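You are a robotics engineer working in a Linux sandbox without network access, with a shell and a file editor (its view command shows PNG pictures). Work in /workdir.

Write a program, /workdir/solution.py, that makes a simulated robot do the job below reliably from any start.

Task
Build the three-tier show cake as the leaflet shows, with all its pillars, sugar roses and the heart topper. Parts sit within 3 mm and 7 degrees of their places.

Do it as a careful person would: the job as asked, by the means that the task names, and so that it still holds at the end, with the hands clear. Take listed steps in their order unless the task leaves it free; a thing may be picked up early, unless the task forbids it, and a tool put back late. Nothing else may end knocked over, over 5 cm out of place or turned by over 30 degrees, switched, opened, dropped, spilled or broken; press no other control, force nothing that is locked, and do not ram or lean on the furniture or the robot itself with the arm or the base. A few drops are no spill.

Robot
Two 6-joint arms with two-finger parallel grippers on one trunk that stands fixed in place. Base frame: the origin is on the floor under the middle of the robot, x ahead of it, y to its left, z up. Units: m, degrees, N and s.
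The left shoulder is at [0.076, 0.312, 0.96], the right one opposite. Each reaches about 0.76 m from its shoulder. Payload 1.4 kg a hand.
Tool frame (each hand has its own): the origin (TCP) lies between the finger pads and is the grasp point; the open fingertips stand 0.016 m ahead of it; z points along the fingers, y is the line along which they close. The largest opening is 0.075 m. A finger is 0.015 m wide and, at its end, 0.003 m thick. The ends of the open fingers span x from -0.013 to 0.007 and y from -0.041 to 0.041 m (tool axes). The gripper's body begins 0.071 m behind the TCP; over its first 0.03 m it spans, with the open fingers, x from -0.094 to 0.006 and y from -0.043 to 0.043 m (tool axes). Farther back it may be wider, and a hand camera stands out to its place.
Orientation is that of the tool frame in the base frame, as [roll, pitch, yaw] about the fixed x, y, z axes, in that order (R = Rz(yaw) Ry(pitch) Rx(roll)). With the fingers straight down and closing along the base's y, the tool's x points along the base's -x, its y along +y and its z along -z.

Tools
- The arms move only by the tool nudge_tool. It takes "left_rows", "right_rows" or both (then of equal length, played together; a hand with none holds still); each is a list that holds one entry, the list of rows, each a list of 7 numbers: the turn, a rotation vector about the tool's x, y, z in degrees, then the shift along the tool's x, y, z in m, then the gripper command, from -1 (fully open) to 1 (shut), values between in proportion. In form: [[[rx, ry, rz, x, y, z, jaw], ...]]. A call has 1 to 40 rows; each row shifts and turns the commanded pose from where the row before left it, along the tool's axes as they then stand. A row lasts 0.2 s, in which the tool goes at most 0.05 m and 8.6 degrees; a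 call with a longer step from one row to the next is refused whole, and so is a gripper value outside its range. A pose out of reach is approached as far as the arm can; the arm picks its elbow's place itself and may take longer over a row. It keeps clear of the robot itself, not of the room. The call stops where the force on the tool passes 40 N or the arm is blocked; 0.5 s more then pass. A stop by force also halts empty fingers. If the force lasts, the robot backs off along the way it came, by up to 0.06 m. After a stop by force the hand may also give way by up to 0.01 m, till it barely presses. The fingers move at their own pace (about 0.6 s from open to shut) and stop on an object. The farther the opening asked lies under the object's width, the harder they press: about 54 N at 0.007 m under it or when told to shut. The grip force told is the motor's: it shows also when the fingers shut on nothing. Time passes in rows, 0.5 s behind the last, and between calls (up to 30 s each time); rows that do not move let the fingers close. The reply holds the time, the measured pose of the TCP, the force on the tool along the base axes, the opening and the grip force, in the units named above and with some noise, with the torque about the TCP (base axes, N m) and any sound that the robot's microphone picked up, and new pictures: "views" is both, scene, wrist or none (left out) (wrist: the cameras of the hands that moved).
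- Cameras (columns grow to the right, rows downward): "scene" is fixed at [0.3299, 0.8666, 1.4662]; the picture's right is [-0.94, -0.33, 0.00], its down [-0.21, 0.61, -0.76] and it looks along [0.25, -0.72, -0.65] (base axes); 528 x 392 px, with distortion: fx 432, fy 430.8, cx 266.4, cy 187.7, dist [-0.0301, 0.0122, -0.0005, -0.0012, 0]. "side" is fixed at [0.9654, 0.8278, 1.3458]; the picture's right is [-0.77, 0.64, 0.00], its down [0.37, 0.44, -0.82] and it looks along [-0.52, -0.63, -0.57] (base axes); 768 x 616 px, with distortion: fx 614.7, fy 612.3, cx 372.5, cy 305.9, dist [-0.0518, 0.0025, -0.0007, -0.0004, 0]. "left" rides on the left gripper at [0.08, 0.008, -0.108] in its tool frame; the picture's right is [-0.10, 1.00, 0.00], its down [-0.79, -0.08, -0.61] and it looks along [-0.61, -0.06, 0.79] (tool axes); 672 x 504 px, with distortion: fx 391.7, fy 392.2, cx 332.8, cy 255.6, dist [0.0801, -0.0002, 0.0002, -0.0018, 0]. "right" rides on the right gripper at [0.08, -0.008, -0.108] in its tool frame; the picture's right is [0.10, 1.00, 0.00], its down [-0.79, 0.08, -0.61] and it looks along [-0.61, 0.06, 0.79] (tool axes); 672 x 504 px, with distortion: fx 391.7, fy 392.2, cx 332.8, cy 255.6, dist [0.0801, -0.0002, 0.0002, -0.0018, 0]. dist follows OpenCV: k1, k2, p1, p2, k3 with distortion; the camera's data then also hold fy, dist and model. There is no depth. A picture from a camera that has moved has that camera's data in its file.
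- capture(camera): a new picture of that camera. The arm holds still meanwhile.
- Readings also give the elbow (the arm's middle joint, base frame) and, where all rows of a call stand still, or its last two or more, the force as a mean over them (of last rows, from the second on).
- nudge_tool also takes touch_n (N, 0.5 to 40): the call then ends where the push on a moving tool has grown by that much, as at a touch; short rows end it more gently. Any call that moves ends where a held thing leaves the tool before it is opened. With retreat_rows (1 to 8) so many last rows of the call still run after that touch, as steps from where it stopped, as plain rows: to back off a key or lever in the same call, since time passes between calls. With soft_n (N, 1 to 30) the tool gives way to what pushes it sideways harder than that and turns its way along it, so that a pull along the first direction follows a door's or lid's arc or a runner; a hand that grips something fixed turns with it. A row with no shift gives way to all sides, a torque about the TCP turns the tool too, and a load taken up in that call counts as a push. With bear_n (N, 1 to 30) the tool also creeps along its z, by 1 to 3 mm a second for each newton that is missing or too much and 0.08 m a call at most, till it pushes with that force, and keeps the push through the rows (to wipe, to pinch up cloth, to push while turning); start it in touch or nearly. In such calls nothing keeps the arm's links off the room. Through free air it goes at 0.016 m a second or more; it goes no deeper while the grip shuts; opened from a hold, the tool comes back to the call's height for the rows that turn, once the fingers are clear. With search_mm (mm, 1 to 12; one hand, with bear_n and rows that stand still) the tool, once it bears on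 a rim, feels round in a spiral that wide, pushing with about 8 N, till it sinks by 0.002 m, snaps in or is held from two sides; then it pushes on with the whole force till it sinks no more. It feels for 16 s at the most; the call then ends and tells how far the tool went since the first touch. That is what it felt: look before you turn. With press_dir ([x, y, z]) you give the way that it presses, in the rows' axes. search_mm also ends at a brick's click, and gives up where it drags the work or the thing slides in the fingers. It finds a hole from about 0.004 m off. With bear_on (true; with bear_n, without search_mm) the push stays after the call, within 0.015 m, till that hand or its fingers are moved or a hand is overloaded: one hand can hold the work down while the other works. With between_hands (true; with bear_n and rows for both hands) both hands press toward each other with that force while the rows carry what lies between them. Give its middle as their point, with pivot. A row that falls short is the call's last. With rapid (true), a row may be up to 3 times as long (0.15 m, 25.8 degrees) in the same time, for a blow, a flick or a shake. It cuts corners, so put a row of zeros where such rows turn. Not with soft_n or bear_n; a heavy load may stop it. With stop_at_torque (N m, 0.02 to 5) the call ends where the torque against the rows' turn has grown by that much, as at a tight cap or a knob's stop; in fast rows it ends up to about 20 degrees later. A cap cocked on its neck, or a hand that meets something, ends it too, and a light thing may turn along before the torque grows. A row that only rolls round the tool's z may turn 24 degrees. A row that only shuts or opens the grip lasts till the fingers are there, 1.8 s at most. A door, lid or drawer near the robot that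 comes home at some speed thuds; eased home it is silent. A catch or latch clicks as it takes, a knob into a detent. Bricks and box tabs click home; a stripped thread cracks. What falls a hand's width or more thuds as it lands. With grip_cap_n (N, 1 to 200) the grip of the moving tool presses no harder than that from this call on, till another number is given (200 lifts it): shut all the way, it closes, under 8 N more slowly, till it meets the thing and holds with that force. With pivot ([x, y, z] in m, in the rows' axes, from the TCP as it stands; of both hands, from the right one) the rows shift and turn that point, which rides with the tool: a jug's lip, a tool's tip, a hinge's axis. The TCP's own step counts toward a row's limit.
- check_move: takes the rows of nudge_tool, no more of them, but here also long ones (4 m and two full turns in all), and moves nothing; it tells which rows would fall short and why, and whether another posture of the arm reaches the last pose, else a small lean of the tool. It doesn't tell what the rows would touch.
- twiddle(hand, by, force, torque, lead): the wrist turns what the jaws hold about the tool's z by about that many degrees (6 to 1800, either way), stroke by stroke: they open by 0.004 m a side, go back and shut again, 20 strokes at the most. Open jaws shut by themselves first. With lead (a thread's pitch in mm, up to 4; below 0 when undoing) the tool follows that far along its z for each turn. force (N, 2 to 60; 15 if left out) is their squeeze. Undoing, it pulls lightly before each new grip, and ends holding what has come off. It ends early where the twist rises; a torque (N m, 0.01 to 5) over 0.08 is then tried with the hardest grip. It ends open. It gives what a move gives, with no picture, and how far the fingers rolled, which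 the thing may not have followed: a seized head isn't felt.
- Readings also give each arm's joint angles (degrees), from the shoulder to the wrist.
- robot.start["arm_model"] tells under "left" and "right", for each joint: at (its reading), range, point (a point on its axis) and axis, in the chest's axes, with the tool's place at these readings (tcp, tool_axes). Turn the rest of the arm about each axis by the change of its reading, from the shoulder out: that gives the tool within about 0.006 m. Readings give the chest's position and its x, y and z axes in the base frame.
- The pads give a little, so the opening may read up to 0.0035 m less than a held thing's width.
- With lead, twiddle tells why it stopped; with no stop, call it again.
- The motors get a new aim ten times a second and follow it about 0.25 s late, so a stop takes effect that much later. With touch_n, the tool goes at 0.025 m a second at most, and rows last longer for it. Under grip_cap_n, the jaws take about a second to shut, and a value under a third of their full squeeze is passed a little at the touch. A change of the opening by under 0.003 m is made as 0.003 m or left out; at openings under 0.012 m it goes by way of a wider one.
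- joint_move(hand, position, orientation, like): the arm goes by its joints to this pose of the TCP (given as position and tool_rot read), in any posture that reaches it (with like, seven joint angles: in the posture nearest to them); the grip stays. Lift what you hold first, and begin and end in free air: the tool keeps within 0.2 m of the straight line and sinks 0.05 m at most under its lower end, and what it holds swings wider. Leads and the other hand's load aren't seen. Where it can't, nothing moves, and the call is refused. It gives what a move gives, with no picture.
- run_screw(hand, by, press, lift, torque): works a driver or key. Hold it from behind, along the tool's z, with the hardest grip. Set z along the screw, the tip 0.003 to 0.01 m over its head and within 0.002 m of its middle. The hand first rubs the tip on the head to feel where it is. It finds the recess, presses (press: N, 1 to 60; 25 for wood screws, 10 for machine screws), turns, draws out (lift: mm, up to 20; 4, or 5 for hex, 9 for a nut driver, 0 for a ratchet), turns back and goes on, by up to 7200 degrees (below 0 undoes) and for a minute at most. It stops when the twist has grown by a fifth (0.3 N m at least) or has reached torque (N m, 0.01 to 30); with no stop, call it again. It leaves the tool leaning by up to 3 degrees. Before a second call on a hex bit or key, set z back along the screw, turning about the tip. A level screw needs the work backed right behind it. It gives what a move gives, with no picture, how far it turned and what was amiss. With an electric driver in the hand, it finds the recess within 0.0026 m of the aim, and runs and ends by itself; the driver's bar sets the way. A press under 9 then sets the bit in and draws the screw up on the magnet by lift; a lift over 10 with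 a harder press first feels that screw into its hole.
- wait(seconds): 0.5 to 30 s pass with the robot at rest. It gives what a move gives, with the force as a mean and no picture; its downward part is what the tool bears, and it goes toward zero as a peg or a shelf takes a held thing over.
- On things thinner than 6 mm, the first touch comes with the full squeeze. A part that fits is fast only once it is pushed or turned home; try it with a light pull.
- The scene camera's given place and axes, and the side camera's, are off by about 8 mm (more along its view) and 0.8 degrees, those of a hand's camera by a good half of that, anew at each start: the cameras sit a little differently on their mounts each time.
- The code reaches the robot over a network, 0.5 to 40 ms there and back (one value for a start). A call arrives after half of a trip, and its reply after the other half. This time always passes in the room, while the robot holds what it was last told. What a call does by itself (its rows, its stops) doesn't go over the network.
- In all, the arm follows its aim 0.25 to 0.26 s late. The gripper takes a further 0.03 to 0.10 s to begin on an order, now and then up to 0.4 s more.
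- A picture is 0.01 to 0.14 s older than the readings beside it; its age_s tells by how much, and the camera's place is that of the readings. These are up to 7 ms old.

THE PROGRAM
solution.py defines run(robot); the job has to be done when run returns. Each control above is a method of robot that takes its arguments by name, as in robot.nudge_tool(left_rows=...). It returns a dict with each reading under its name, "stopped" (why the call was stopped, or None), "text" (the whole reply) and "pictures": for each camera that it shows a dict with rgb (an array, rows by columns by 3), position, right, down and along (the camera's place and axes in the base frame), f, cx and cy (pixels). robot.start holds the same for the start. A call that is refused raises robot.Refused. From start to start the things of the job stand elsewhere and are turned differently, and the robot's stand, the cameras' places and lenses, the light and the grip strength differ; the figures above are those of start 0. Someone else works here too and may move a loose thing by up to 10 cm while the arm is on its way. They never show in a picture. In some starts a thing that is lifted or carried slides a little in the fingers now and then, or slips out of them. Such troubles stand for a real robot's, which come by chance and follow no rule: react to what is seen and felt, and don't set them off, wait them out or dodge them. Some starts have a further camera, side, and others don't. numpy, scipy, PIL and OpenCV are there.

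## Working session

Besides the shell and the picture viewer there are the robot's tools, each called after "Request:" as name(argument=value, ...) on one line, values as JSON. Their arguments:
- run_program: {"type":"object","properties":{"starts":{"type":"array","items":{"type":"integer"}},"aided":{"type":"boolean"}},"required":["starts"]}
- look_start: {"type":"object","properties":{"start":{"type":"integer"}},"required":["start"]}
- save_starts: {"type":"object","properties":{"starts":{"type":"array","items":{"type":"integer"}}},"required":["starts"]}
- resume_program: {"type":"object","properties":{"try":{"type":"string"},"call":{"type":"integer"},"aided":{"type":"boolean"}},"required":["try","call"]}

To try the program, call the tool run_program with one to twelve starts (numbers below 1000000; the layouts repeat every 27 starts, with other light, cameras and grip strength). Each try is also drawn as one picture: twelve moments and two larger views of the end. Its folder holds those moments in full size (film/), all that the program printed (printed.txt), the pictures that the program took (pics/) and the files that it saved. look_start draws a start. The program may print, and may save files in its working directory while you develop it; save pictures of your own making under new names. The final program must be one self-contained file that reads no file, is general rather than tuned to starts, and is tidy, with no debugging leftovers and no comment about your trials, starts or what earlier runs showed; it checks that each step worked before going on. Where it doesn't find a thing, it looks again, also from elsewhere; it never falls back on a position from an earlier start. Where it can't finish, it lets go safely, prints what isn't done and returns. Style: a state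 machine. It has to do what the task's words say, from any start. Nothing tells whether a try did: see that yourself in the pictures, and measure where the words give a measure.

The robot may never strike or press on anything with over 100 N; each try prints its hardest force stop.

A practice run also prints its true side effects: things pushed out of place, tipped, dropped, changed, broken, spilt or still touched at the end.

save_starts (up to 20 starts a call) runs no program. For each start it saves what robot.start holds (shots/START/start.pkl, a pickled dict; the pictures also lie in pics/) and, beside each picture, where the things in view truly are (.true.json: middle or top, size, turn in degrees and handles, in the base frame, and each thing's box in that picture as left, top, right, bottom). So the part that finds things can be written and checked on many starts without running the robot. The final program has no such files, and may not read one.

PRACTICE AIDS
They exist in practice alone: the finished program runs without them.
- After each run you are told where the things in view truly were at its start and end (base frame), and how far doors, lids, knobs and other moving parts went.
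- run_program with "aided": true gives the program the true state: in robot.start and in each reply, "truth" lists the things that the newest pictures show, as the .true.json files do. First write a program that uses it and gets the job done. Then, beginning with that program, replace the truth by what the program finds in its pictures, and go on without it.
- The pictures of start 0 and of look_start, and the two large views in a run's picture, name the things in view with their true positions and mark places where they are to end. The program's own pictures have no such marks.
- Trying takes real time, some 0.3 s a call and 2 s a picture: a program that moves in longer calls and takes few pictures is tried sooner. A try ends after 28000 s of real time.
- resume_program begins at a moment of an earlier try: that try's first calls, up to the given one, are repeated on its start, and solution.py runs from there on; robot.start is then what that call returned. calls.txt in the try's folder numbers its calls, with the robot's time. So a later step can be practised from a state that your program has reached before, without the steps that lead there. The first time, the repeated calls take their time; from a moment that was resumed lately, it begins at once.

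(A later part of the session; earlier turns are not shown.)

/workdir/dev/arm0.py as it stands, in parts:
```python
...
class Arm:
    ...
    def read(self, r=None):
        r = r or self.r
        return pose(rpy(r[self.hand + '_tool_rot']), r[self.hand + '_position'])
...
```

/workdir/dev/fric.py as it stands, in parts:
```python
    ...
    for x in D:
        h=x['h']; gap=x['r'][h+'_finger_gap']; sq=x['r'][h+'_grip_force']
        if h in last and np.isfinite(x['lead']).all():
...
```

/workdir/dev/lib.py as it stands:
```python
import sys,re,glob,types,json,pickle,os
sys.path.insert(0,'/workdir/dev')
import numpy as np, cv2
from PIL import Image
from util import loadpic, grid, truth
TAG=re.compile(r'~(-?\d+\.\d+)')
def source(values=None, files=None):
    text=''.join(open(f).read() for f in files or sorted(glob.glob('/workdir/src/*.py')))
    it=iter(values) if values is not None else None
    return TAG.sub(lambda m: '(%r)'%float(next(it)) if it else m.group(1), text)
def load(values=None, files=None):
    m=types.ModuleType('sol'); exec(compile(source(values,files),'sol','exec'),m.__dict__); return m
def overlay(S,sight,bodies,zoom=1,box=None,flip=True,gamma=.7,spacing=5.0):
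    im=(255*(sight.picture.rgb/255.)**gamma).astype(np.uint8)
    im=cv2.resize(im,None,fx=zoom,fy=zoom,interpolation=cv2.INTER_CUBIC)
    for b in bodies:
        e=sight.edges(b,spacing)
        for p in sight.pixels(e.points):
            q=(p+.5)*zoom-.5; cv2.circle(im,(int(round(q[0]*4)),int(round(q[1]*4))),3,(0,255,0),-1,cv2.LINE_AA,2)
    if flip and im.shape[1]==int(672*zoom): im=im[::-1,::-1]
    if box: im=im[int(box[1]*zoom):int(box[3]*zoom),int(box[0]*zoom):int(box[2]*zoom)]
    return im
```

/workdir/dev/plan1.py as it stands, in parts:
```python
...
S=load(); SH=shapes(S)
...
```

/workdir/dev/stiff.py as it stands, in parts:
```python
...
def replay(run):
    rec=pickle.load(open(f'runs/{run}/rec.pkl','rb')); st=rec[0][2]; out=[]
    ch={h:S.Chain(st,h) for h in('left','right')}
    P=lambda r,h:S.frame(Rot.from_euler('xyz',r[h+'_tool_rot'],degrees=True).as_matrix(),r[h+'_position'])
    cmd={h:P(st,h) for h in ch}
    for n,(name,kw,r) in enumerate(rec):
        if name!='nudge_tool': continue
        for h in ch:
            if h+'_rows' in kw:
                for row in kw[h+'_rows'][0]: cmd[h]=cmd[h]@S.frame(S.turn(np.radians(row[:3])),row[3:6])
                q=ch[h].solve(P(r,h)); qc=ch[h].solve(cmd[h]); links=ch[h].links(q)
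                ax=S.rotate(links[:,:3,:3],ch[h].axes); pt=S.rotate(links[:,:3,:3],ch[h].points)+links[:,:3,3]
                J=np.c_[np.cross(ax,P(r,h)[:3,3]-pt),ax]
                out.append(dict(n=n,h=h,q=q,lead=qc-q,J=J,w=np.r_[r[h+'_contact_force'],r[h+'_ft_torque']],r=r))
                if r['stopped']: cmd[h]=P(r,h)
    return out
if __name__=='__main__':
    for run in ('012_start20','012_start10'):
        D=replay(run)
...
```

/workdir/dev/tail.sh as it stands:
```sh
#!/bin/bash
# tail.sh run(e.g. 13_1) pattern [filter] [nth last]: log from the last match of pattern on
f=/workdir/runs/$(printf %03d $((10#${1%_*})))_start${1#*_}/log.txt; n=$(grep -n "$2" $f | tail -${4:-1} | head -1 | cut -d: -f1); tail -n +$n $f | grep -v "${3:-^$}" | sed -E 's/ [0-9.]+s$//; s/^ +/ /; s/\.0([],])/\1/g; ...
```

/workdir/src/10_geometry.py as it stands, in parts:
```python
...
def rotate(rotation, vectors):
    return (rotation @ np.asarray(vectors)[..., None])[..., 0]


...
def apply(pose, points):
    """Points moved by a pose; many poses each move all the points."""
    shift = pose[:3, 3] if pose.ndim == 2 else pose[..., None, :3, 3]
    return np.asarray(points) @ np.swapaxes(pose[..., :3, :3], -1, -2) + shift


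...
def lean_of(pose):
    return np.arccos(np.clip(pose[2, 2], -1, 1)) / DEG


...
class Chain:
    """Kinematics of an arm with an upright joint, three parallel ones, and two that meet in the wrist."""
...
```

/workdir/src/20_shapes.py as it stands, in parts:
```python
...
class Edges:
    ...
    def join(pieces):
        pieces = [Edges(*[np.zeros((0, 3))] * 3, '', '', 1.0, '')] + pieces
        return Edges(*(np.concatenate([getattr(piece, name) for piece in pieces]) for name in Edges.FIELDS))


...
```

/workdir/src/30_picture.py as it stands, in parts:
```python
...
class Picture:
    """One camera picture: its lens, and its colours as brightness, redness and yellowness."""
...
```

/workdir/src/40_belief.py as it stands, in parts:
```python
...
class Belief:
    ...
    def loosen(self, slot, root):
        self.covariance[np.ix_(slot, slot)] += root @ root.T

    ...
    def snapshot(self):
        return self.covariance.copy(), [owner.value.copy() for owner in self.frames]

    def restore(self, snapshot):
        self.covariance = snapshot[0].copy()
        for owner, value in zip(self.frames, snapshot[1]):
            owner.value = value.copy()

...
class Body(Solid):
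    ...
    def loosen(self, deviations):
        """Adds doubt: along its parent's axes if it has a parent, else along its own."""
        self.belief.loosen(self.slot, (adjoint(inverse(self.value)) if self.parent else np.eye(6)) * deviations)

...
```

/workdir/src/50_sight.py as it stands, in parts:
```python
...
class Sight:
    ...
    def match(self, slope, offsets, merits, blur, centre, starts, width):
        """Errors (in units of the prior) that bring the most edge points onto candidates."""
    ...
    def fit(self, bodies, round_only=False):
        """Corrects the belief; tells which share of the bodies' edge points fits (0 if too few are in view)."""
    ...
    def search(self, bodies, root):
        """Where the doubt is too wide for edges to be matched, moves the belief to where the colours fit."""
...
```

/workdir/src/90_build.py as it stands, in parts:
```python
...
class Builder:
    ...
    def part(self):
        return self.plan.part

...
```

```bash
cd /workdir && cat > dev/q1.py <<'EOF'
from stiff import *
run,a,b=sys.argv[1],int(sys.argv[2]),int(sys.argv[3])
st=pickle.load(open(f'runs/{run}/rec.pkl','rb'))[0][2]; ch=S.Chain(st,'left'); print('low',np.degrees(ch.low),'high',np.degrees(ch.high))
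for x in replay(run):
    if a<=x['n']<=b: print(x['n'],x['h'][0],'q',np.degrees(x['q']).round(1),'lead',np.degrees(x['lead']).round(1),'rot',x['r'][x['h']+'_tool_rot'])
EOF
python3 -u dev/q1.py 013_start7 326 339; python3 -u dev/q1.py 013_start20 310 318; dev/tail.sh 13_7 "== reach" " c[0-9]" 1 | head -40
```

```text
low [-148.    -88.     25.76  -88.      2.   -118.  ] high [173. 118. 175.  88. 178. 118.]
326 l q [ 15.9  39.3 129.6 -79.6  68.6  95.4] lead [ 0.1 -0.9 -1.2 -4.3  0.1  0.6] rot [-89.3, -5.1, -127.3]
327 l q [ 15.8  39.2 129.6 -79.4  68.5  95.4] lead [ 0.2 -1.6 -0.8 -4.5  0.3  0.5] rot [-89.4, -5.2, -127.3]
328 l q [ 15.9  38.6 129.8 -79.5  68.7  95.4] lead [ 0.1 -1.6 -0.7 -4.4  0.3  0.4] rot [-89.0, -5.0, -127.3]
329 l q [ 15.7  38.5 129.8 -79.4  68.5  95.3] lead [ 0.2 -1.6 -0.8 -4.5  0.5  0.5] rot [-88.9, -4.9, -127.3]
330 l q [ 15.9  41.3 129.4 -82.1  68.7  95.4] lead [ 0.2 -1.  -0.7 -3.5  0.5  0.5] rot [-88.8, -4.9, -127.3]
331 l q [ 15.8  41.  129.4 -81.5  68.6  95.3] lead [ 0.3 -1.2 -0.6 -2.1  0.6  0.5] rot [-89.0, -4.9, -127.3]
332 l q [ 15.7  42.3 129.2 -83.6  68.6  95.3] lead [ 0.5 -0.6 -0.5 -1.4  0.8  0.5] rot [-88.1, -4.6, -127.3]
334 l q [ 16.1  42.3 129.3 -83.6  68.9  95.3] lead [ 0.1 -0.  -0.2  0.5  0.4  0.4] rot [-88.2, -4.6, -127.3]
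335 l q [ 16.1  42.4 129.3 -83.5  68.9  95.4] lead [ 0.2 -0.  -0.2  0.5  0.5  0.3] rot [-88.3, -4.7, -127.3]
336 l q [ 15.9  42.3 129.3 -83.4  68.8  95.4] lead [-0.2  0.  -0.3  0.  -0.4  0.3] rot [-88.3, -4.7, -127.2]
337 l q [ 14.3  40.6 135.1 -87.3  66.9  95.5] lead [-0.2 -0.7  0.4 -0.5 -0.2  0.1] rot [-88.5, -4.9, -127.5]
338 l q [ 13.7  38.6 136.9 -87.1  66.5  95. ] lead [-0.7 -0.1  2.4 -3.5 -0.6  0.2] rot [-88.5, -4.3, -127.3]
339 l q [ 13.7  38.6 136.9 -87.1  66.5  95. ] lead [-0.7 -0.1  2.4 -3.5 -0.6  0.2] rot [-88.5, -4.3, -127.3]
low [-148.    -88.     25.77  -88.      2.   -118.  ] high [173. 118. 175.  88. 178. 118.]
310 l q [ 17.3  36.2 141.6 -83.3  73.   91.1] lead [-0.1  0.5 -0.7 -6.1  0.2  0.7] rot [-94.3, -2.4, -124.1]
311 l q [ 17.2  37.  141.4 -84.3  73.   91.1] lead [-0.   0.7 -0.5 -5.3  0.3  0.9] rot [-93.9, -2.3, -124.1]
312 l q [ 17.2  37.  141.4 -84.2  73.   91.1] lead [ 0.   2.2 -0.4 -6.5  0.4  1. ] rot [-93.9, -2.3, -124.1]
314 l q [ 17.3  37.1 141.3 -84.4  73.   90.9] lead [-0.1  2.5 -0.  -4.4  0.4  0.9] rot [-93.9, -2.1, -124.2]
315 l q [ 17.2  37.1 141.2 -84.3  72.9  90.9] lead [-0.   2.5  0.1 -4.4  0.5  0.9] rot [-93.8, -2.1, -124.2]
316 l q [ 15.9  32.2 147.1 -86.2  71.5  91.3] lead [-0.3  2.8  0.3 -4.2 -0.3  0.6] rot [-92.8, -2.2, -124.3]
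317 l q [ 14.7  32.  150.8 -86.3  70.4  90.7] lead [-0.3  3.9  0.3 -5.7 -0.2  0.1] rot [-96.2, -2.9, -124.1]
318 l q [ 14.7  32.  150.8 -86.3  70.4  90.7] lead [-0.3  3.9  0.3 -5.7 -0.2  0.1] rot [-96.2, -2.9, -124.1]
 pic87 L medium tier: ok 0.87 moved 1.1mm 0.3deg at [560.8,457.7,776] yaw 5.4 
 settle 2 calls miss [1,0.3,0.6] 0.2deg
 settle 3 calls miss [0.3,-0.2,0.5] 0.2deg
 pic88 L medium tier: ok 0.93 moved 0.4mm 0.1deg at [560.8,457.7,776] yaw 5.4 
 settle 2 calls miss [-0.7,-0.7,1] 0.1deg
 pic89 L medium tier: ok 0.87 moved 0.3mm 0.1deg at [560.9,457.6,776] yaw 5.4 
 settle 1 calls miss [-0.9,-0.3,-0.6] 0.4deg
 pic90 L medium tier: ok 0.84 moved 1.4mm 0.1deg at [561,457.2,776] yaw 5.4 
 settle 1 calls miss [0.2,-0.8,0.3] 0.2deg
 truth [0.571,0.445,0.804] -86.0 tilt 0 [0.765,0.843]
 pic91 L medium tier: ok 0.88 moved 2.7mm 2.3deg at [559.5,455.9,795.6] yaw 6.8 inhand [0.6,23.3,81.7] lean 3.1 
 truth [0.571,0.444,0.822] -85.0 tilt 3 [0.778,0.865]
 pic92 R large tier: ok 0.81 moved 0.7mm 0.1deg at [595.8,37.1,740] yaw 1.0 
 pic92 R medium tier: ok 0.96 moved 3.8mm 0.7deg at [589.5,45.6,894.2] yaw 1.7 inhand [-0.2,23.7,81.5] lean 4.1 
 pic93 L large tier: ok 0.80 moved 0.9mm 0.4deg at [595.5,36.5,740] yaw 1.2 [('long pillar',0.55)]
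 pic93 L medium tier: ok 0.93 moved 0.5mm 0.3deg at [589.6,44.6,893.8] yaw 1.0 inhand [0.9,23.8,81.6] lean 4.1 
 settle 5 calls miss [0.9,-1.3,3.8] 0.8deg
 pic94 R large tier: ok 0.85 moved 0.3mm 0.1deg at [595.2,36.5,740] yaw 1.1 
 pic94 R medium tier: ok 0.24 0.96 moved 12.5mm 8.3deg at [596.3,49.4,896.6] yaw 8.1 inhand [-9.9,30.1,79.6] lean 5.6 
 pic95 L large tier: ok 0.85 moved 1.7mm 0.5deg at [595,36.6,740] yaw 0.9 [('long pillar',0.42),('long pillar',0.47)]
 pic95 L medium tier: ok 0.90 moved 1.8mm 0.5deg at [596.8,48.1,896.4] yaw 8.1 inhand [-9.8,29.2,80.4] lean 5.7 
 settle 5 calls miss [-0.2,-0.5,3.2] 0.8deg
 pic96 R large tier: ok 0.82 moved 0.5mm 0.1deg at [594.9,36.5,740] yaw 0.8 
 pic96 R medium tier: ok 0.89 moved 7.4mm 4.2deg at [596.2,43.3,898.9] yaw 4.8 inhand [-12.6,31.4,79.1] lean 2.6 
 pic97 L large tier: ok 0.76 moved 1.2mm 0.2deg at [594.5,36.7,740] yaw 0.6 [('long pillar',0.53),('long pillar',0.38)]
 pic97 L medium tier: ok 0.87 moved 2.9mm 1.6deg at [597.7,45.1,899.3] yaw 6.0 inhand [-15.7,31.7,78.8] lean 2.9 
 settle 5 calls miss [2,1.2,2] 0.5deg
 pic98 R large tier: ok 0.86 moved 0.6mm 0.3deg at [594.9,36.6,740] yaw 0.9 
 pic98 R medium tier: ok 0.86 moved 2.1mm 0.9deg at [590.4,33.8,904.9] yaw -0.7 inhand [-14.8,31.8,78.9] lean 0.5 
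 pic99 L large tier: ok 0.86 moved 1.2mm 0.2deg at [595,37.1,740] yaw 0.7 
 pic99 L medium tier: ok 0.88 moved 0.6mm 0.3deg at [590.9,34.2,905.4] yaw -0.2 inhand [-16,31.8,78.4] lean 0.5 
 settle 5 calls miss [1.4,-0.7,2.5] 0.4deg
 pic100 R large tier: ok 0.88 moved 0.1mm 0.1deg at [595,37,740] yaw 0.9 
 pic100 R medium tier: ok 0.91 moved 2.1mm 0.7deg at [592.3,36.3,904] yaw -0.0 inhand [-14.8,31.8,78.6] lean 0.4 
 pic101 L large tier: ok 0.91 moved 1.2mm 0.1deg at [595.2,37.6,740] yaw 0.8 [('long pillar',0.5)]
 pic101 L medium tier: ok 0.90 moved 0.6mm 0.3deg at [592.7,36.5,904.2] yaw 0.4 inhand [-16,31.9,78.3] lean 0.6 
 settle 3 calls miss [-0.2,-0.6,1.1] 0.2deg
 pic102 R large tier: ok 0.87 moved 0.3mm 0.1deg at [595.2,37.2,740] yaw 0.9 
 pic102 R medium tier: ok 0.93 moved 0.6mm 0.2deg at [594.9,37.7,905.7] yaw 0.6 inhand [-15.6,31.8,78.4] lean 0.1 
 pic103 L large tier: ok 0.90 moved 0.5mm 0.2deg at [595.2,37.3,740] yaw 0.8 
```

```bash
cd /workdir && cat > dev/q2.py <<'EOF'
from stiff import *
import re
for run in ('013_start1','013_start7','013_start10','013_start13','013_start20'):
    log=open(f'runs/{run}/log.txt').read().split('\n'); st=pickle.load(open(f'runs/{run}/rec.pkl','rb'))[0][2]
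    D={x['n']:x for x in replay(run)}
    state=None; part=None; inhand=None; prev={}
    rows=[]
    for l in log:
        m=re.match(r'== (\w+) \[.*?\] ?(.*)',l)
        if m:
            state=m.group(1)
            if state=='reach': part=' '.join(m.group(2).split()[:2]); inhand=None
        m=re.search(r'tier: ok.*inhand \[(.*?)\]',l)
        if m: inhand=np.array(eval(m.group(1)))/1000
        m=re.match(r'\s+c(\d+) ([LR]) rows',l)
        if m:
            x=D[int(m.group(1))]; h=x['h']; dq=x['q']-prev.get(h,x['q']); prev[h]=x['q']
            if part and 'tier' in part and state in('lift','carry','align') and x['r'][h+'_finger_gap']<.072:
                ch=S.Chain(st,h); ih=inhand if inhand is not None else np.array([0,0,.08 if 'med' in part else .046])
                links=ch.links(x['q']); T=links[5]@ch.tool; p=S.apply(T,ih)
                ax=S.rotate(links[:,:3,:3],ch.axes); pt=S.rotate(links[:,:3,:3],ch.points)+links[:,:3,3]
                lever=np.cross(ax,p-pt)[:,2]
                print(run[4:],part[0],state[:2],x['n'],'lever',(lever*1000).round(0)[1:],'lead',np.degrees(x['lead']).round(1)[1:],'dq',np.sign(np.degrees(dq).round(1))[1:].astype(int),'q3 %.0f'%np.degrees(x['q'][3]),'Fz %.1f'%x['w'][2])
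EOF
python3 -u dev/q2.py > tmp/q2.txt; wc -l tmp/q2.txt; sed -E 's/ +/ /g; s/\[ /[/g; s/\. / /g' tmp/q2.txt | awk '{k=$1 $2; c[k]++; if (c[k]<=14) print}' | cut -c1-140
```

```text
112 tmp/q2.txt
start1 m li 290 lever [-435 -210 -122 -61 44.] lead [-1.2 -0.4 -0.8 -0.8 0.3] dq [-1 1 1 1 0] q3 -69 Fz -2.1
start1 m li 291 lever [-437 -223 -121 -60 44.] lead [-1.8 0.2 -0.9 -0.9 0.9] dq [-1 1 1 -1 -1] q3 -66 Fz -4.3
start1 m ca 293 lever [-536 -333 -139 -11 63.] lead [-0.4 -1.4 -1.9 -0.4 1 ] dq [-1 -1 1 1 1] q3 -51 Fz -2.3
start1 m al 296 lever [-540 -332 -141 -7 62.] lead [-0.9 -0.8 -2.2 -0.2 1 ] dq [1 -1 -1 1 1] q3 -53 Fz -2.3
start1 m al 297 lever [-538 -329 -141 -8 63.] lead [-1.6 -0.7 -1.7 -0.6 0.7] dq [-1 1 -1 1 -1] q3 -53 Fz -2.6
start1 m al 298 lever [-538 -330 -139 -9 63.] lead [-2 -0.7 -1.2 -0.5 0.6] dq [-1 -1 1 -1 0] q3 -52 Fz -4.7
start1 m al 299 lever [-538 -332 -140 -7 62.] lead [-2 -0.7 -1.7 -0.4 0.6] dq [-1 0 1 1 -1] q3 -52 Fz -3.9
start1 s li 503 lever [-580 -323 -157 -26 44.] lead [-0.9 -0.2 0 -0.2 0 ] dq [-1 1 1 1 -1] q3 -55 Fz -2.6
start1 s li 504 lever [-579 -327 -156 -28 44.] lead [-1.4 -0.3 -0.6 -0.4 0.3] dq [-1 1 1 -1 1] q3 -53 Fz -1.9
start1 s ca 506 lever [-591 -449 -218 26 46.] lead [0 -0.6 -2.9 0.4 -0.2] dq [-1 1 1 1 1] q3 -28 Fz -0.6
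start1 s al 509 lever [-592 -443 -217 19 47.] lead [-0.2 -0.2 -2.1 0.3 0.1] dq [1 1 -1 1 -1] q3 -33 Fz -0.3
start1 s al 510 lever [-591 -442 -216 23 46.] lead [-1 -0.5 -1.5 -0.2 0.1] dq [0 0 1 -1 -1] q3 -32 Fz -1.4
start1 s al 511 lever [-591 -443 -217 22 46.] lead [-1.1 -0.7 -2.2 -0.2 0.3] dq [-1 0 -1 0 0] q3 -32 Fz -1.8
start1 s al 512 lever [-593 -445 -218 18 47.] lead [-1 -0.6 -2.1 -0.1 0.4] dq [-1 -1 -1 -1 -1] q3 -33 Fz -2.4
start1 s al 515 lever [-591 -444 -217 18 47.] lead [-1 -0.5 -1.5 0.4 0.4] dq [-1 1 -1 1 1] q3 -33 Fz -1.5
start1 s al 516 lever [-591 -442 -216 20 47.] lead [0.1 -1 -1.8 0.3 -0.2] dq [1 0 1 1 0] q3 -33 Fz -1.3
start1 s al 517 lever [-592 -444 -216 20 47.] lead [-0 -0.7 -2.7 0.2 -0.3] dq [1 -1 1 -1 0] q3 -32 Fz -2.0
start1 s al 520 lever [-592 -444 -216 19 47.] lead [-0.6 0.1 -2.9 0.3 -0.1] dq [-1 1 -1 0 -1] q3 -33 Fz -1.4
start1 s al 523 lever [-590 -442 -215 20 47.] lead [-1 0.2 -3 0.2 -0.2] dq [-1 1 -1 1 1] q3 -33 Fz -2.4
start1 s al 524 lever [-591 -444 -217 19 47.] lead [-0.8 -0.6 -2.8 -0.1 -0.3] dq [-1 0 -1 -1 -1] q3 -33 Fz -3.1
start1 s al 525 lever [-591 -443 -216 16 47.] lead [-0.1 -0.8 -1.5 -0.1 0.4] dq [1 -1 -1 1 -1] q3 -34 Fz -0.2
start7 m li 287 lever [-453 -232 -138 -82 43.] lead [-1.4 0.3 -0.9 -0.3 0.2] dq [-1 0 1 -1 -1] q3 -62 Fz -2.9
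start7 m li 288 lever [-452 -245 -138 -88 43.] lead [-1.7 0.5 -2.5 -0.6 1 ] dq [-1 1 1 1 -1] q3 -57 Fz -4.3
start7 m ca 290 lever [-567 -447 -308 -12 45.] lead [-0.7 -1.1 -5 -0.1 1.1] dq [-1 1 -1 1 1] q3 -60 Fz -2.1
start7 m al 293 lever [-574 -441 -313 -8 46.] lead [-1 -1.5 -4.9 -0.9 1.2] dq [1 -1 -1 1 1] q3 -66 Fz -1.7
start7 m al 294 lever [-576 -445 -313 -7 46.] lead [-1.4 -1.2 -4.7 -1 1 ] dq [-1 -1 -1 -1 1] q3 -66 Fz -2.5
start7 m al 295 lever [-574 -444 -313 -7 46.] lead [-1.4 -0.7 -4.5 -1.2 0.5] dq [-1 1 -1 -1 -1] q3 -66 Fz -3.0
start7 m al 296 lever [-573 -444 -312 -8 46.] lead [-1.4 -1 -4.6 -0.9 0.7] dq [0 0 1 -1 0] q3 -66 Fz -4.3
start7 m al 297 lever [-574 -444 -313 -7 46.] lead [-1.4 -1.3 -4.6 0 0.9] dq [0 0 0 1 1] q3 -66 Fz -3.8
start7 m al 300 lever [-569 -418 -302 -4 37.] lead [-0.3 -1.3 -5.2 -1.2 1.1] dq [1 -1 -1 -1 1] q3 -74 Fz -1.6
start7 m al 301 lever [-568 -417 -301 -3 37.] lead [-1.3 -1.3 -4.6 -1.4 0.9] dq [1 -1 -1 -1 1] q3 -75 Fz -4.0
start7 m al 302 lever [-568 -417 -301 -3 37.] lead [-1.6 -1.1 -4.6 -1.4 0.5] dq [-1 0 0 -1 -1] q3 -75 Fz -3.7
start7 m al 303 lever [-568 -419 -302 -3 37.] lead [-1.7 -1.1 -4.8 -1.6 0.8] dq [-1 0 1 1 1] q3 -74 Fz -3.3
start7 m al 304 lever [-568 -419 -302 -3 37.] lead [-1.7 -1.1 -4.8 -1.8 1.1] dq [0 0 0 0 0] q3 -74 Fz -4.5
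start7 m al 307 lever [-558 -397 -286 -0 31.] lead [-0.5 -1.3 -4.9 -0.5 0.9] dq [1 -1 -1 -1 1] q3 -77 Fz -1.5
start10 m li 314 lever [-509 -286 -169 -70 43.] lead [-1.4 0.5 -0.9 -0.3 -0 ] dq [-1 1 1 1 1] q3 -58 Fz 1.0
start10 m li 315 lever [-505 -295 -167 -79 43.] lead [-1.5 0 -3 -0.8 0.6] dq [-1 1 1 1 -1] q3 -53 Fz -3.9
start10 m ca 317 lever [-520 -445 -316 -7 43.] lead [-0.5 -0.3 -6 -0.4 0.9] dq [-1 1 -1 1 1] q3 -63 Fz -1.9
start10 m al 320 lever [-522 -434 -320 -5 44.] lead [-0.1 -0.3 -5.4 -1.3 1.4] dq [1 1 -1 1 1] q3 -69 Fz -1.1
start10 m al 321 lever [-522 -434 -320 -5 44.] lead [-0.3 -0.7 -5.1 -1.9 1.4] dq [1 0 -1 1 1] q3 -69 Fz -1.0
start10 m al 322 lever [-523 -434 -320 -4 44.] lead [-0.9 -0.8 -5.2 -2.8 1.3] dq [-1 0 1 1 1] q3 -69 Fz -2.9
start10 m al 323 lever [-522 -434 -320 -4 44.] lead [-0.9 -0.9 -5.3 -2.8 0.8] dq [-1 0 1 -1 -1] q3 -69 Fz -2.2
start10 m al 324 lever [-522 -434 -320 -4 44.] lead [-0.9 -1 -5.3 -2.8 1 ] dq [-1 0 1 0 0] q3 -69 Fz -4.0
start10 m al 327 lever [-523 -434 -320 -4 44.] lead [-0.5 -0.8 -5.6 -2.7 1 ] dq [1 0 -1 1 1] q3 -69 Fz -2.0
start10 m al 328 lever [-523 -434 -320 -4 44.] lead [-0.6 -0.8 -5.6 -2.7 1 ] dq [0 0 0 0 0] q3 -69 Fz -2.0
start10 m al 329 lever [-523 -434 -320 -4 44.] lead [-0.6 -0.8 -5.6 -2.7 1 ] dq [0 0 0 0 0] q3 -69 Fz -2.4
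start10 m al 330 lever [-523 -434 -320 -4 44.] lead [-0.6 -0.7 -5.6 -2.7 1 ] dq [0 0 0 0 0] q3 -69 Fz -2.3
start10 m al 331 lever [-523 -434 -320 -4 44.] lead [-0.6 -0.7 -5.6 -2.7 1 ] dq [0 0 0 0 0] q3 -69 Fz -2.7
start10 m al 334 lever [-523 -433 -320 -4 44.] lead [-0.8 -0.5 -5.4 -2.8 1 ] dq [1 0 -1 -1 1] q3 -70 Fz -0.9
start13 m li 276 lever [-337 -139 -94 -144 43.] lead [-1.1 -0.1 -0.6 -1.2 0.4] dq [-1 1 1 1 -1] q3 -57 Fz -3.5
start13 m li 277 lever [-341 -163 -96 -144 43.] lead [-0.9 -0.1 -1.4 -2.2 0.8] dq [-1 1 1 1 -1] q3 -52 Fz -4.6
start13 m ca 279 lever [-549 -431 -288 -25 44.] lead [-0.8 -1 -4.7 -0.3 0.8] dq [-1 -1 -1 1 1] q3 -55 Fz -1.0
start13 m al 282 lever [-556 -428 -294 -19 45.] lead [-0.5 -1.1 -4.9 0 1 ] dq [1 -1 -1 1 1] q3 -60 Fz -0.3
start13 m al 283 lever [-558 -429 -295 -19 45.] lead [-1.3 -1.1 -4.8 -0.9 1.1] dq [0 0 -1 1 1] q3 -60 Fz -2.8
start13 m al 284 lever [-557 -430 -295 -19 45.] lead [-1.5 -1.1 -5.2 -1.7 1.1] dq [-1 0 1 0 1] q3 -60 Fz -2.3
start13 m al 285 lever [-557 -430 -294 -19 45.] lead [-1.6 -1.1 -5.4 -2.1 1.1] dq [-1 -1 1 -1 -1] q3 -60 Fz -3.4
start13 m al 286 lever [-557 -430 -294 -19 45.] lead [-1.6 -0.9 -5.2 -2.5 0.8] dq [0 0 -1 -1 1] q3 -60 Fz -2.1
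start13 m al 289 lever [-562 -427 -299 -15 45.] lead [-0.7 -1 -4.6 -0.8 1.1] dq [1 -1 -1 1 1] q3 -64 Fz -0.5
start13 m al 290 lever [-562 -427 -298 -16 46.] lead [-1.5 -1 -4.7 -1.3 1 ] dq [0 -1 1 -1 1] q3 -63 Fz -1.7
start13 m al 291 lever [-562 -428 -298 -16 45.] lead [-1.8 -1 -5 -1.7 0.7] dq [-1 0 1 0 -1] q3 -63 Fz -3.3
start13 m al 292 lever [-561 -428 -298 -16 45.] lead [-1.7 -1 -5.6 -2.1 0.8] dq [-1 0 1 -1 -1] q3 -63 Fz -2.9
start20 m li 287 lever [-412 -199 -127 -108 43.] lead [-1 -0 -1.1 -0.7 0.5] dq [-1 1 1 0 -1] q3 -60 Fz -3.0
start20 m li 288 lever [-413 -215 -130 -110 43.] lead [-1.1 -0.4 -1.6 -1.6 0.5] dq [-1 1 1 1 1] q3 -56 Fz -4.8
start20 m ca 290 lever [-512 -402 -281 -25 43.] lead [-0.4 -0.7 -4.2 -1 1 ] dq [-1 1 -1 1 1] q3 -63 Fz -1.8
start20 m al 293 lever [-514 -367 -288 -9 45.] lead [-0.6 -0.6 -4.4 -2.1 1.3] dq [1 1 -1 0 1] q3 -81 Fz -0.8
start20 m al 294 lever [-514 -366 -287 -9 45.] lead [-1.4 -1 -4.3 -2.8 1.1] dq [0 -1 0 -1 1] q3 -81 Fz -3.4
start20 m al 295 lever [-512 -367 -283 -8 45.] lead [-1.3 -1 -4.5 -0.8 0.9] dq [-1 -1 1 -1 -1] q3 -81 Fz -3.0
start20 m al 296 lever [-514 -369 -286 -8 45.] lead [-1.1 -0.9 -4.5 0.5 1.1] dq [-1 -1 1 1 1] q3 -81 Fz -2.8
start20 m al 299 lever [-518 -373 -294 -8 45.] lead [-0.8 -0.7 -5.1 0.2 1 ] dq [0 1 -1 1 1] q3 -81 Fz -2.4
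start20 m al 300 lever [-517 -370 -293 -9 45.] lead [-0.5 -0.9 -4.8 0.1 0.9] dq [1 -1 -1 -1 -1] q3 -82 Fz -2.0
start20 m al 301 lever [-519 -371 -294 -8 45.] lead [-1.4 -0.9 -4.6 0.4 0.8] dq [0 -1 -1 1 1] q3 -82 Fz -6.1
start20 m al 302 lever [-520 -374 -295 -7 45.] lead [-1.6 -0.8 -4.6 0 0.8] dq [-1 -1 0 1 0] q3 -82 Fz -3.8
start20 m al 303 lever [-520 -375 -295 -7 45.] lead [-1.2 -0.6 -4.7 -0.2 0.6] dq [-1 1 1 -1 0] q3 -82 Fz -4.4
```

```bash
cd /workdir && cat > dev/q3.py <<'EOF'
from stiff import *
for run in ('013_start1','013_start7','013_start10','013_start13','013_start20','012_start2'):
    st=pickle.load(open(f'runs/{run}/rec.pkl','rb'))[0][2]; prev={}; rows={'left':[],'right':[]}
    for x in replay(run):
        h=x['h']; dq=x['q']-prev.get(h,x['q']); prev[h]=x['q']
        if x['r'][h+'_grip_force']>5 or (run=='013_start20' and x['n']>305): continue
        ch=S.Chain(st,h); links=ch.links(x['q']); T=links[5]@ch.tool; p=S.apply(T,(0,0,-.1))
        ax=S.rotate(links[:,:3,:3],ch.axes); pt=S.rotate(links[:,:3,:3],ch.points)+links[:,:3,3]
        rows[h].append((np.degrees(dq),np.degrees(x['lead']),np.cross(ax,p-pt)[:,2]))
    for h in rows:
        dq,ld,lv=map(np.array,zip(*rows[h])); out=f'{run[4:]:8s}{h[0]} '
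        for j in range(6):
            m=(abs(dq[:,j])>.15)&(abs(dq[:,j])<8)
            if m.sum()<12: continue
            s=np.sign(dq[m,j]); A=np.c_[s,np.ones(m.sum())]; c=np.linalg.lstsq(A,ld[m,j],rcond=None)[0]; r1=np.std(A@c-ld[m,j])
            out+=f'| f{c[0]:.2f} b{c[1]:+.2f} r{r1:.2f} '
        print(out)
        if run in('013_start1',):
            for j in (1,2,3):
                m=(abs(dq[:,j])>.15)&(abs(dq[:,j])<8); s=np.sign(dq[m,j]); A=np.c_[s,np.ones(m.sum()),s*abs(lv[m,j]),lv[m,j]]; c=np.linalg.lstsq(A,ld[m,j],rcond=None)[0]; print('     j',j,c,np.std(A@c-ld[m,j]).round(2),'lever',np.percentile(lv[m,j],[5,50,95]))
EOF
python3 -u dev/q3.py
```

```text
start1  l | f0.12 b+0.03 r0.12 | f0.41 b-0.22 r0.23 | f0.14 b-0.05 r0.28 | f0.18 b+0.11 r0.38 | f0.23 b-0.01 r0.18 | f0.15 b-0.01 r0.26 
     j 1 [ 0.12 -0.61  0.7  -0.92] 0.21 lever [-0.53 -0.44 -0.3 ]
     j 2 [ 0.16  0.53 -0.06  2.07] 0.26 lever [-0.34 -0.27 -0.21]
     j 3 [ 0.08 -0.39  1.18 -6.75] 0.37 lever [-0.09 -0.07 -0.06]
start1  r | f0.07 b+0.11 r0.12 | f0.41 b-0.16 r0.27 | f0.10 b-0.30 r0.46 | f0.12 b+0.48 r0.42 | f0.14 b+0.02 r0.20 | f0.10 b-0.06 r0.22 
     j 1 [ 0.61 -0.63 -0.48 -1.09] 0.25 lever [-0.53 -0.43 -0.31]
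     j 2 [ 0.6   1.33 -1.55  5.91] 0.37 lever [-0.34 -0.26 -0.22]
     j 3 [ -0.31  -0.76   5.6  -16.34] 0.4 lever [-0.09 -0.07 -0.06]
start7  l | f0.13 b-0.00 r0.16 | f0.43 b-0.24 r0.32 | f0.25 b+0.16 r0.54 | f0.11 b-0.10 r0.64 | f0.18 b+0.03 r0.19 | f0.13 b+0.11 r0.20 
start7  r | f0.08 b+0.10 r0.13 | f0.35 b+0.04 r0.30 | f0.22 b-0.30 r0.42 | f0.23 b+0.14 r0.37 | f0.12 b+0.02 r0.16 | f0.06 b+0.02 r0.19 
start10 l | f0.08 b+0.06 r0.11 | f0.39 b-0.09 r0.10 | f0.16 b+0.30 r0.23 | f0.12 b-0.23 r0.22 | f0.15 b+0.09 r0.17 | f0.16 b-0.03 r0.19 
start10 r | f0.09 b+0.02 r0.08 | f0.47 b-0.19 r0.20 | f0.19 b+0.04 r0.43 | f0.07 b+0.04 r0.32 | f0.14 b-0.03 r0.15 | f0.12 b-0.14 r0.12 
start13 l | f0.10 b-0.02 r0.11 | f0.34 b-0.04 r0.25 | f0.21 b+0.00 r0.24 | f0.26 b+0.00 r0.38 | f0.22 b-0.02 r0.16 | f0.23 b+0.02 r0.24 
start13 r | f0.11 b+0.05 r0.10 | f0.44 b-0.17 r0.16 | f0.17 b+0.27 r0.37 | f0.11 b-0.23 r0.38 | f0.20 b-0.03 r0.16 | f0.17 b+0.01 r0.13 
start20 l | f0.11 b-0.08 r0.12 | f0.41 b-0.13 r0.17 | f0.11 b+0.07 r0.36 | f0.23 b+0.03 r0.45 | f0.16 b-0.05 r0.11 | f0.09 b-0.03 r0.26 
start20 r | f0.14 b+0.05 r0.11 | f0.40 b-0.06 r0.30 | f0.13 b+0.01 r0.37 | f0.13 b+0.01 r0.34 | f0.16 b+0.02 r0.14 | f0.16 b+0.02 r0.14 
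start2  l 
start2  r | f0.11 b+0.05 r0.13 | f0.23 b+0.20 r0.19 | f-0.18 b-0.58 r0.14 | f0.26 b+0.13 r0.29 | f0.13 b+0.08 r0.15 | f0.11 b-0.03 r0.11 
```

```bash
cd /workdir && cat > dev/snap.py <<'EOF'
import os; os.environ['OMP_NUM_THREADS']='1'; os.environ['OPENBLAS_NUM_THREADS']='1'
from lib import *
import gzip,io,time
np.set_printoptions(precision=2,suppress=True,linewidth=200)
def rundir(run): return '/workdir/runs/%03d_start%s'%(int(run.split('_')[0]),run.split('_')[1])
def picture(S,run,n):
    d=rundir(run); rec=pickle.load(open(d+'/rec.pkl','rb')); caps=[r for r in rec if r[0]=='capture']; name,kw,r=caps[n-1]
    files=sorted(f for f in glob.glob(d+'/pics/*.png')+glob.glob(d+'/pics/*.jpg') if not os.path.basename(f).startswith('000'))
    assert len(files)==len(caps),(len(files),len(caps))
    return S.Picture(dict(r['pictures'][kw['camera']],rgb=np.array(Image.open(files[n-1]).convert('RGB'))))
def snap(S,run,tag):
    pic=picture(S,run,int(tag[:-1]))
    class U(pickle.Unpickler):
        def persistent_load(self,p): return pic if p=='picture' else None if p=='robot' else getattr(S,p)
    return U(gzip.open(f'{rundir(run)}/snap/{int(tag[:-1]):03d}{tag[-1]}.gz')).load()
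EOF
ls runs/013_start2/pics | head -12; ls runs/013_start2/snap; python3 - <<'EOF'
import pickle
rec=pickle.load(open('/workdir/runs/013_start20/rec.pkl','rb'))
for n in (293,296,310,312,316,317): print(n, rec[n][2]['text'][:330].replace('\n',' | '))
print(rec[317][2].keys())
EOF
```

```text
000_left.json
000_left.png
000_right.json
000_right.png
000_scene.json
000_scene.png
000_side.json
000_side.png
002_left.json
002_left.png
005_right.json
005_right.png
005s.gz
006s.gz
012h.gz
013h.gz
014h.gz
015h.gz
016h.gz
017h.gz
023h.gz
293 clock: 383.6 | left_position: [0.4793, 0.0837, 0.9237] | left_tool_rot: [-94.1, -2.2, -124.9] | left_contact_force: [-1.5, 2.6, -0.8] | left_mean force: [-1.07, 3.2, -0.08] | left_ft_torque: [0.24, 0.19, 0.16] | left_finger_gap: 0.066 | left_grip_force: 50.1 | left_joint angles: [15.4, 33.9, 0.0, 141.6, -81.2, 70.4, 90.8] | left_elbow: [0.2211, 0
296 clock: 387.2 | left_position: [0.478, 0.0792, 0.9302] | left_tool_rot: [-93.3, -2.1, -126.4] | left_contact_force: [-0.4, 0.5, -2.8] | left_mean force: [-1.25, 0.09, -2.25] | left_ft_torque: [0.14, 0.15, -0.03] | left_finger_gap: 0.066 | left_grip_force: 50.5 | left_joint angles: [15.6, 33.4, 0.0, 141.1, -81.0, 69.0, 90.9] | left_elbow: [0.2188, 
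310 clock: 401.2 | left_position: [0.4773, 0.0754, 0.9142] | left_tool_rot: [-94.3, -2.4, -124.1] | left_contact_force: [-1.9, -0.1, -0.8] | left_mean force: [-0.71, 0.52, 0.33] | left_ft_torque: [0.14, 0.18, -0.03] | left_finger_gap: 0.066 | left_grip_force: 50.2 | left_joint angles: [17.3, 36.2, 0.0, 141.5, -83.3, 73.1, 91.1] | left_elbow: [0.2281,
312 clock: 403.2 | left_position: [0.478, 0.0756, 0.913] | left_tool_rot: [-93.9, -2.3, -124.1] | left_contact_force: [-1.2, -0.5, -1.5] | left_ft_torque: [0.13, 0.1, -0.02] | left_finger_gap: 0.066 | left_grip_force: 50.2 | left_joint angles: [17.2, 37.1, 0.0, 141.3, -84.3, 73.0, 91.1] | left_elbow: [0.2313, 0.2471, 1.1709] | left hand out of reach,
316 clock: 407.4 | left_position: [0.4588, 0.0881, 0.9291] | left_tool_rot: [-92.8, -2.2, -124.3] | left_contact_force: [0.1, -0.2, -2.1] | left_mean force: [1.35, -0.87, -3.93] | left_ft_torque: [0.05, 0.01, 0.02] | left_finger_gap: 0.0751 | left_grip_force: 0.0 | left_joint angles: [15.9, 32.2, 0.0, 147.0, -86.2, 71.5, 91.3] | left_elbow: [0.214, 0
317 clock: 408.9 | left_position: [0.4441, 0.0988, 0.9119] | left_tool_rot: [-96.2, -2.9, -124.1] | left_contact_force: [0.6, -0.4, 1.6] | left_mean force: [0.69, -0.85, 1.24] | left_ft_torque: [0.03, 0.11, 0.05] | left_finger_gap: 0.0751 | left_grip_force: 0.0 | left_joint angles: [14.7, 32.1, 0.0, 150.8, -86.3, 70.4, 90.7] | left_elbow: [0.215, 0.2
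dict_keys(['stopped', 'text', 'clock', 'left_position', 'left_tool_rot', 'left_contact_force', 'left_mean force', 'left_ft_torque', 'left_finger_gap', 'left_grip_force', 'left_joint angles', 'left_elbow', 'right_position', 'right_tool_rot', 'right_contact_force', 'right_mean force', 'right_ft_torque', 'right_finger_gap', 'right_grip_force', 'right_joint angles', 'right_elbow', "left joints allow a turn about the tool's z of", 'chest position', 'chest axes', 'truth', 'pictures'])
```

```bash
cd /workdir && python3 - <<'EOF'
import pickle,glob,re,collections
C=collections.Counter()
for f in sorted(glob.glob('/workdir/runs/01[0-9]*/rec.pkl')):
    rec=pickle.load(open(f,'rb'))
    for n,(name,kw,r) in enumerate(rec):
        for l in r.get('text','').split('\n'):
            if not re.match(r'(clock|left_|right_|chest|left joints|right joints)',l):
                k=re.sub(r'[-0-9.]+','#',l)[:200]; C[k]+=1
                if 'reach' in l or 'short' in l: print(f[14:26],n,l[:260])
for k,v in C.most_common(12): print(v,k)
EOF
cat > dev/q4.py <<'EOF'
from snap import *
S=load()
bench,sight,thing,doubts,more=snap(S,'13_2','23h')
print(thing.name,thing.value[:3,3]*1e3)
cv2.imwrite('tmp/o.png',np.concatenate([overlay(S,sight,[thing],2,(200,150,520,450),spacing=9)[...,::-1],cv2.resize(cv2.imread('runs/013_start2/ov/023.jpg')[150:450,200:520],None,fx=2,fy=2)],1))
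for d in bench.HELD:
    st=bench.belief.snapshot(); thing.loosen(d); s=sight.fit([thing]); print(s,thing.value[:3,3]*1e3,S.lean_of(thing.pose)); bench.belief.restore(st)
EOF
python3 -u dev/q4.py
```

```text
013_start20/ 312 left hand out of reach, approached as far as the arm can: row 1 (row 1: joint 4 at its end (1 is at the shoulder); short by 0.006 m and 0.0 degrees)
013_start7/r 338 left hand out of reach, approached as far as the arm can: row 2 (row 2: joint 4 at its end (1 is at the shoulder); short by 0.01 m and 1.0 degrees)
895 taken
2 left hand out of reach, approached as far as the arm can: row # (row #: joint # at its end (# is at the shoulder); short by # m and # degrees)
pink rose [10.78 -0.   15.93]
0.6865671641791045 [11.09  0.02 16.08] 0.5023311352667881
0.6440677966101694 [ 9.25  3.74 18.95] 4.1798653233318905
0.7258064516129032 [ 1.1   4.68 28.56] 14.735299110666782
```

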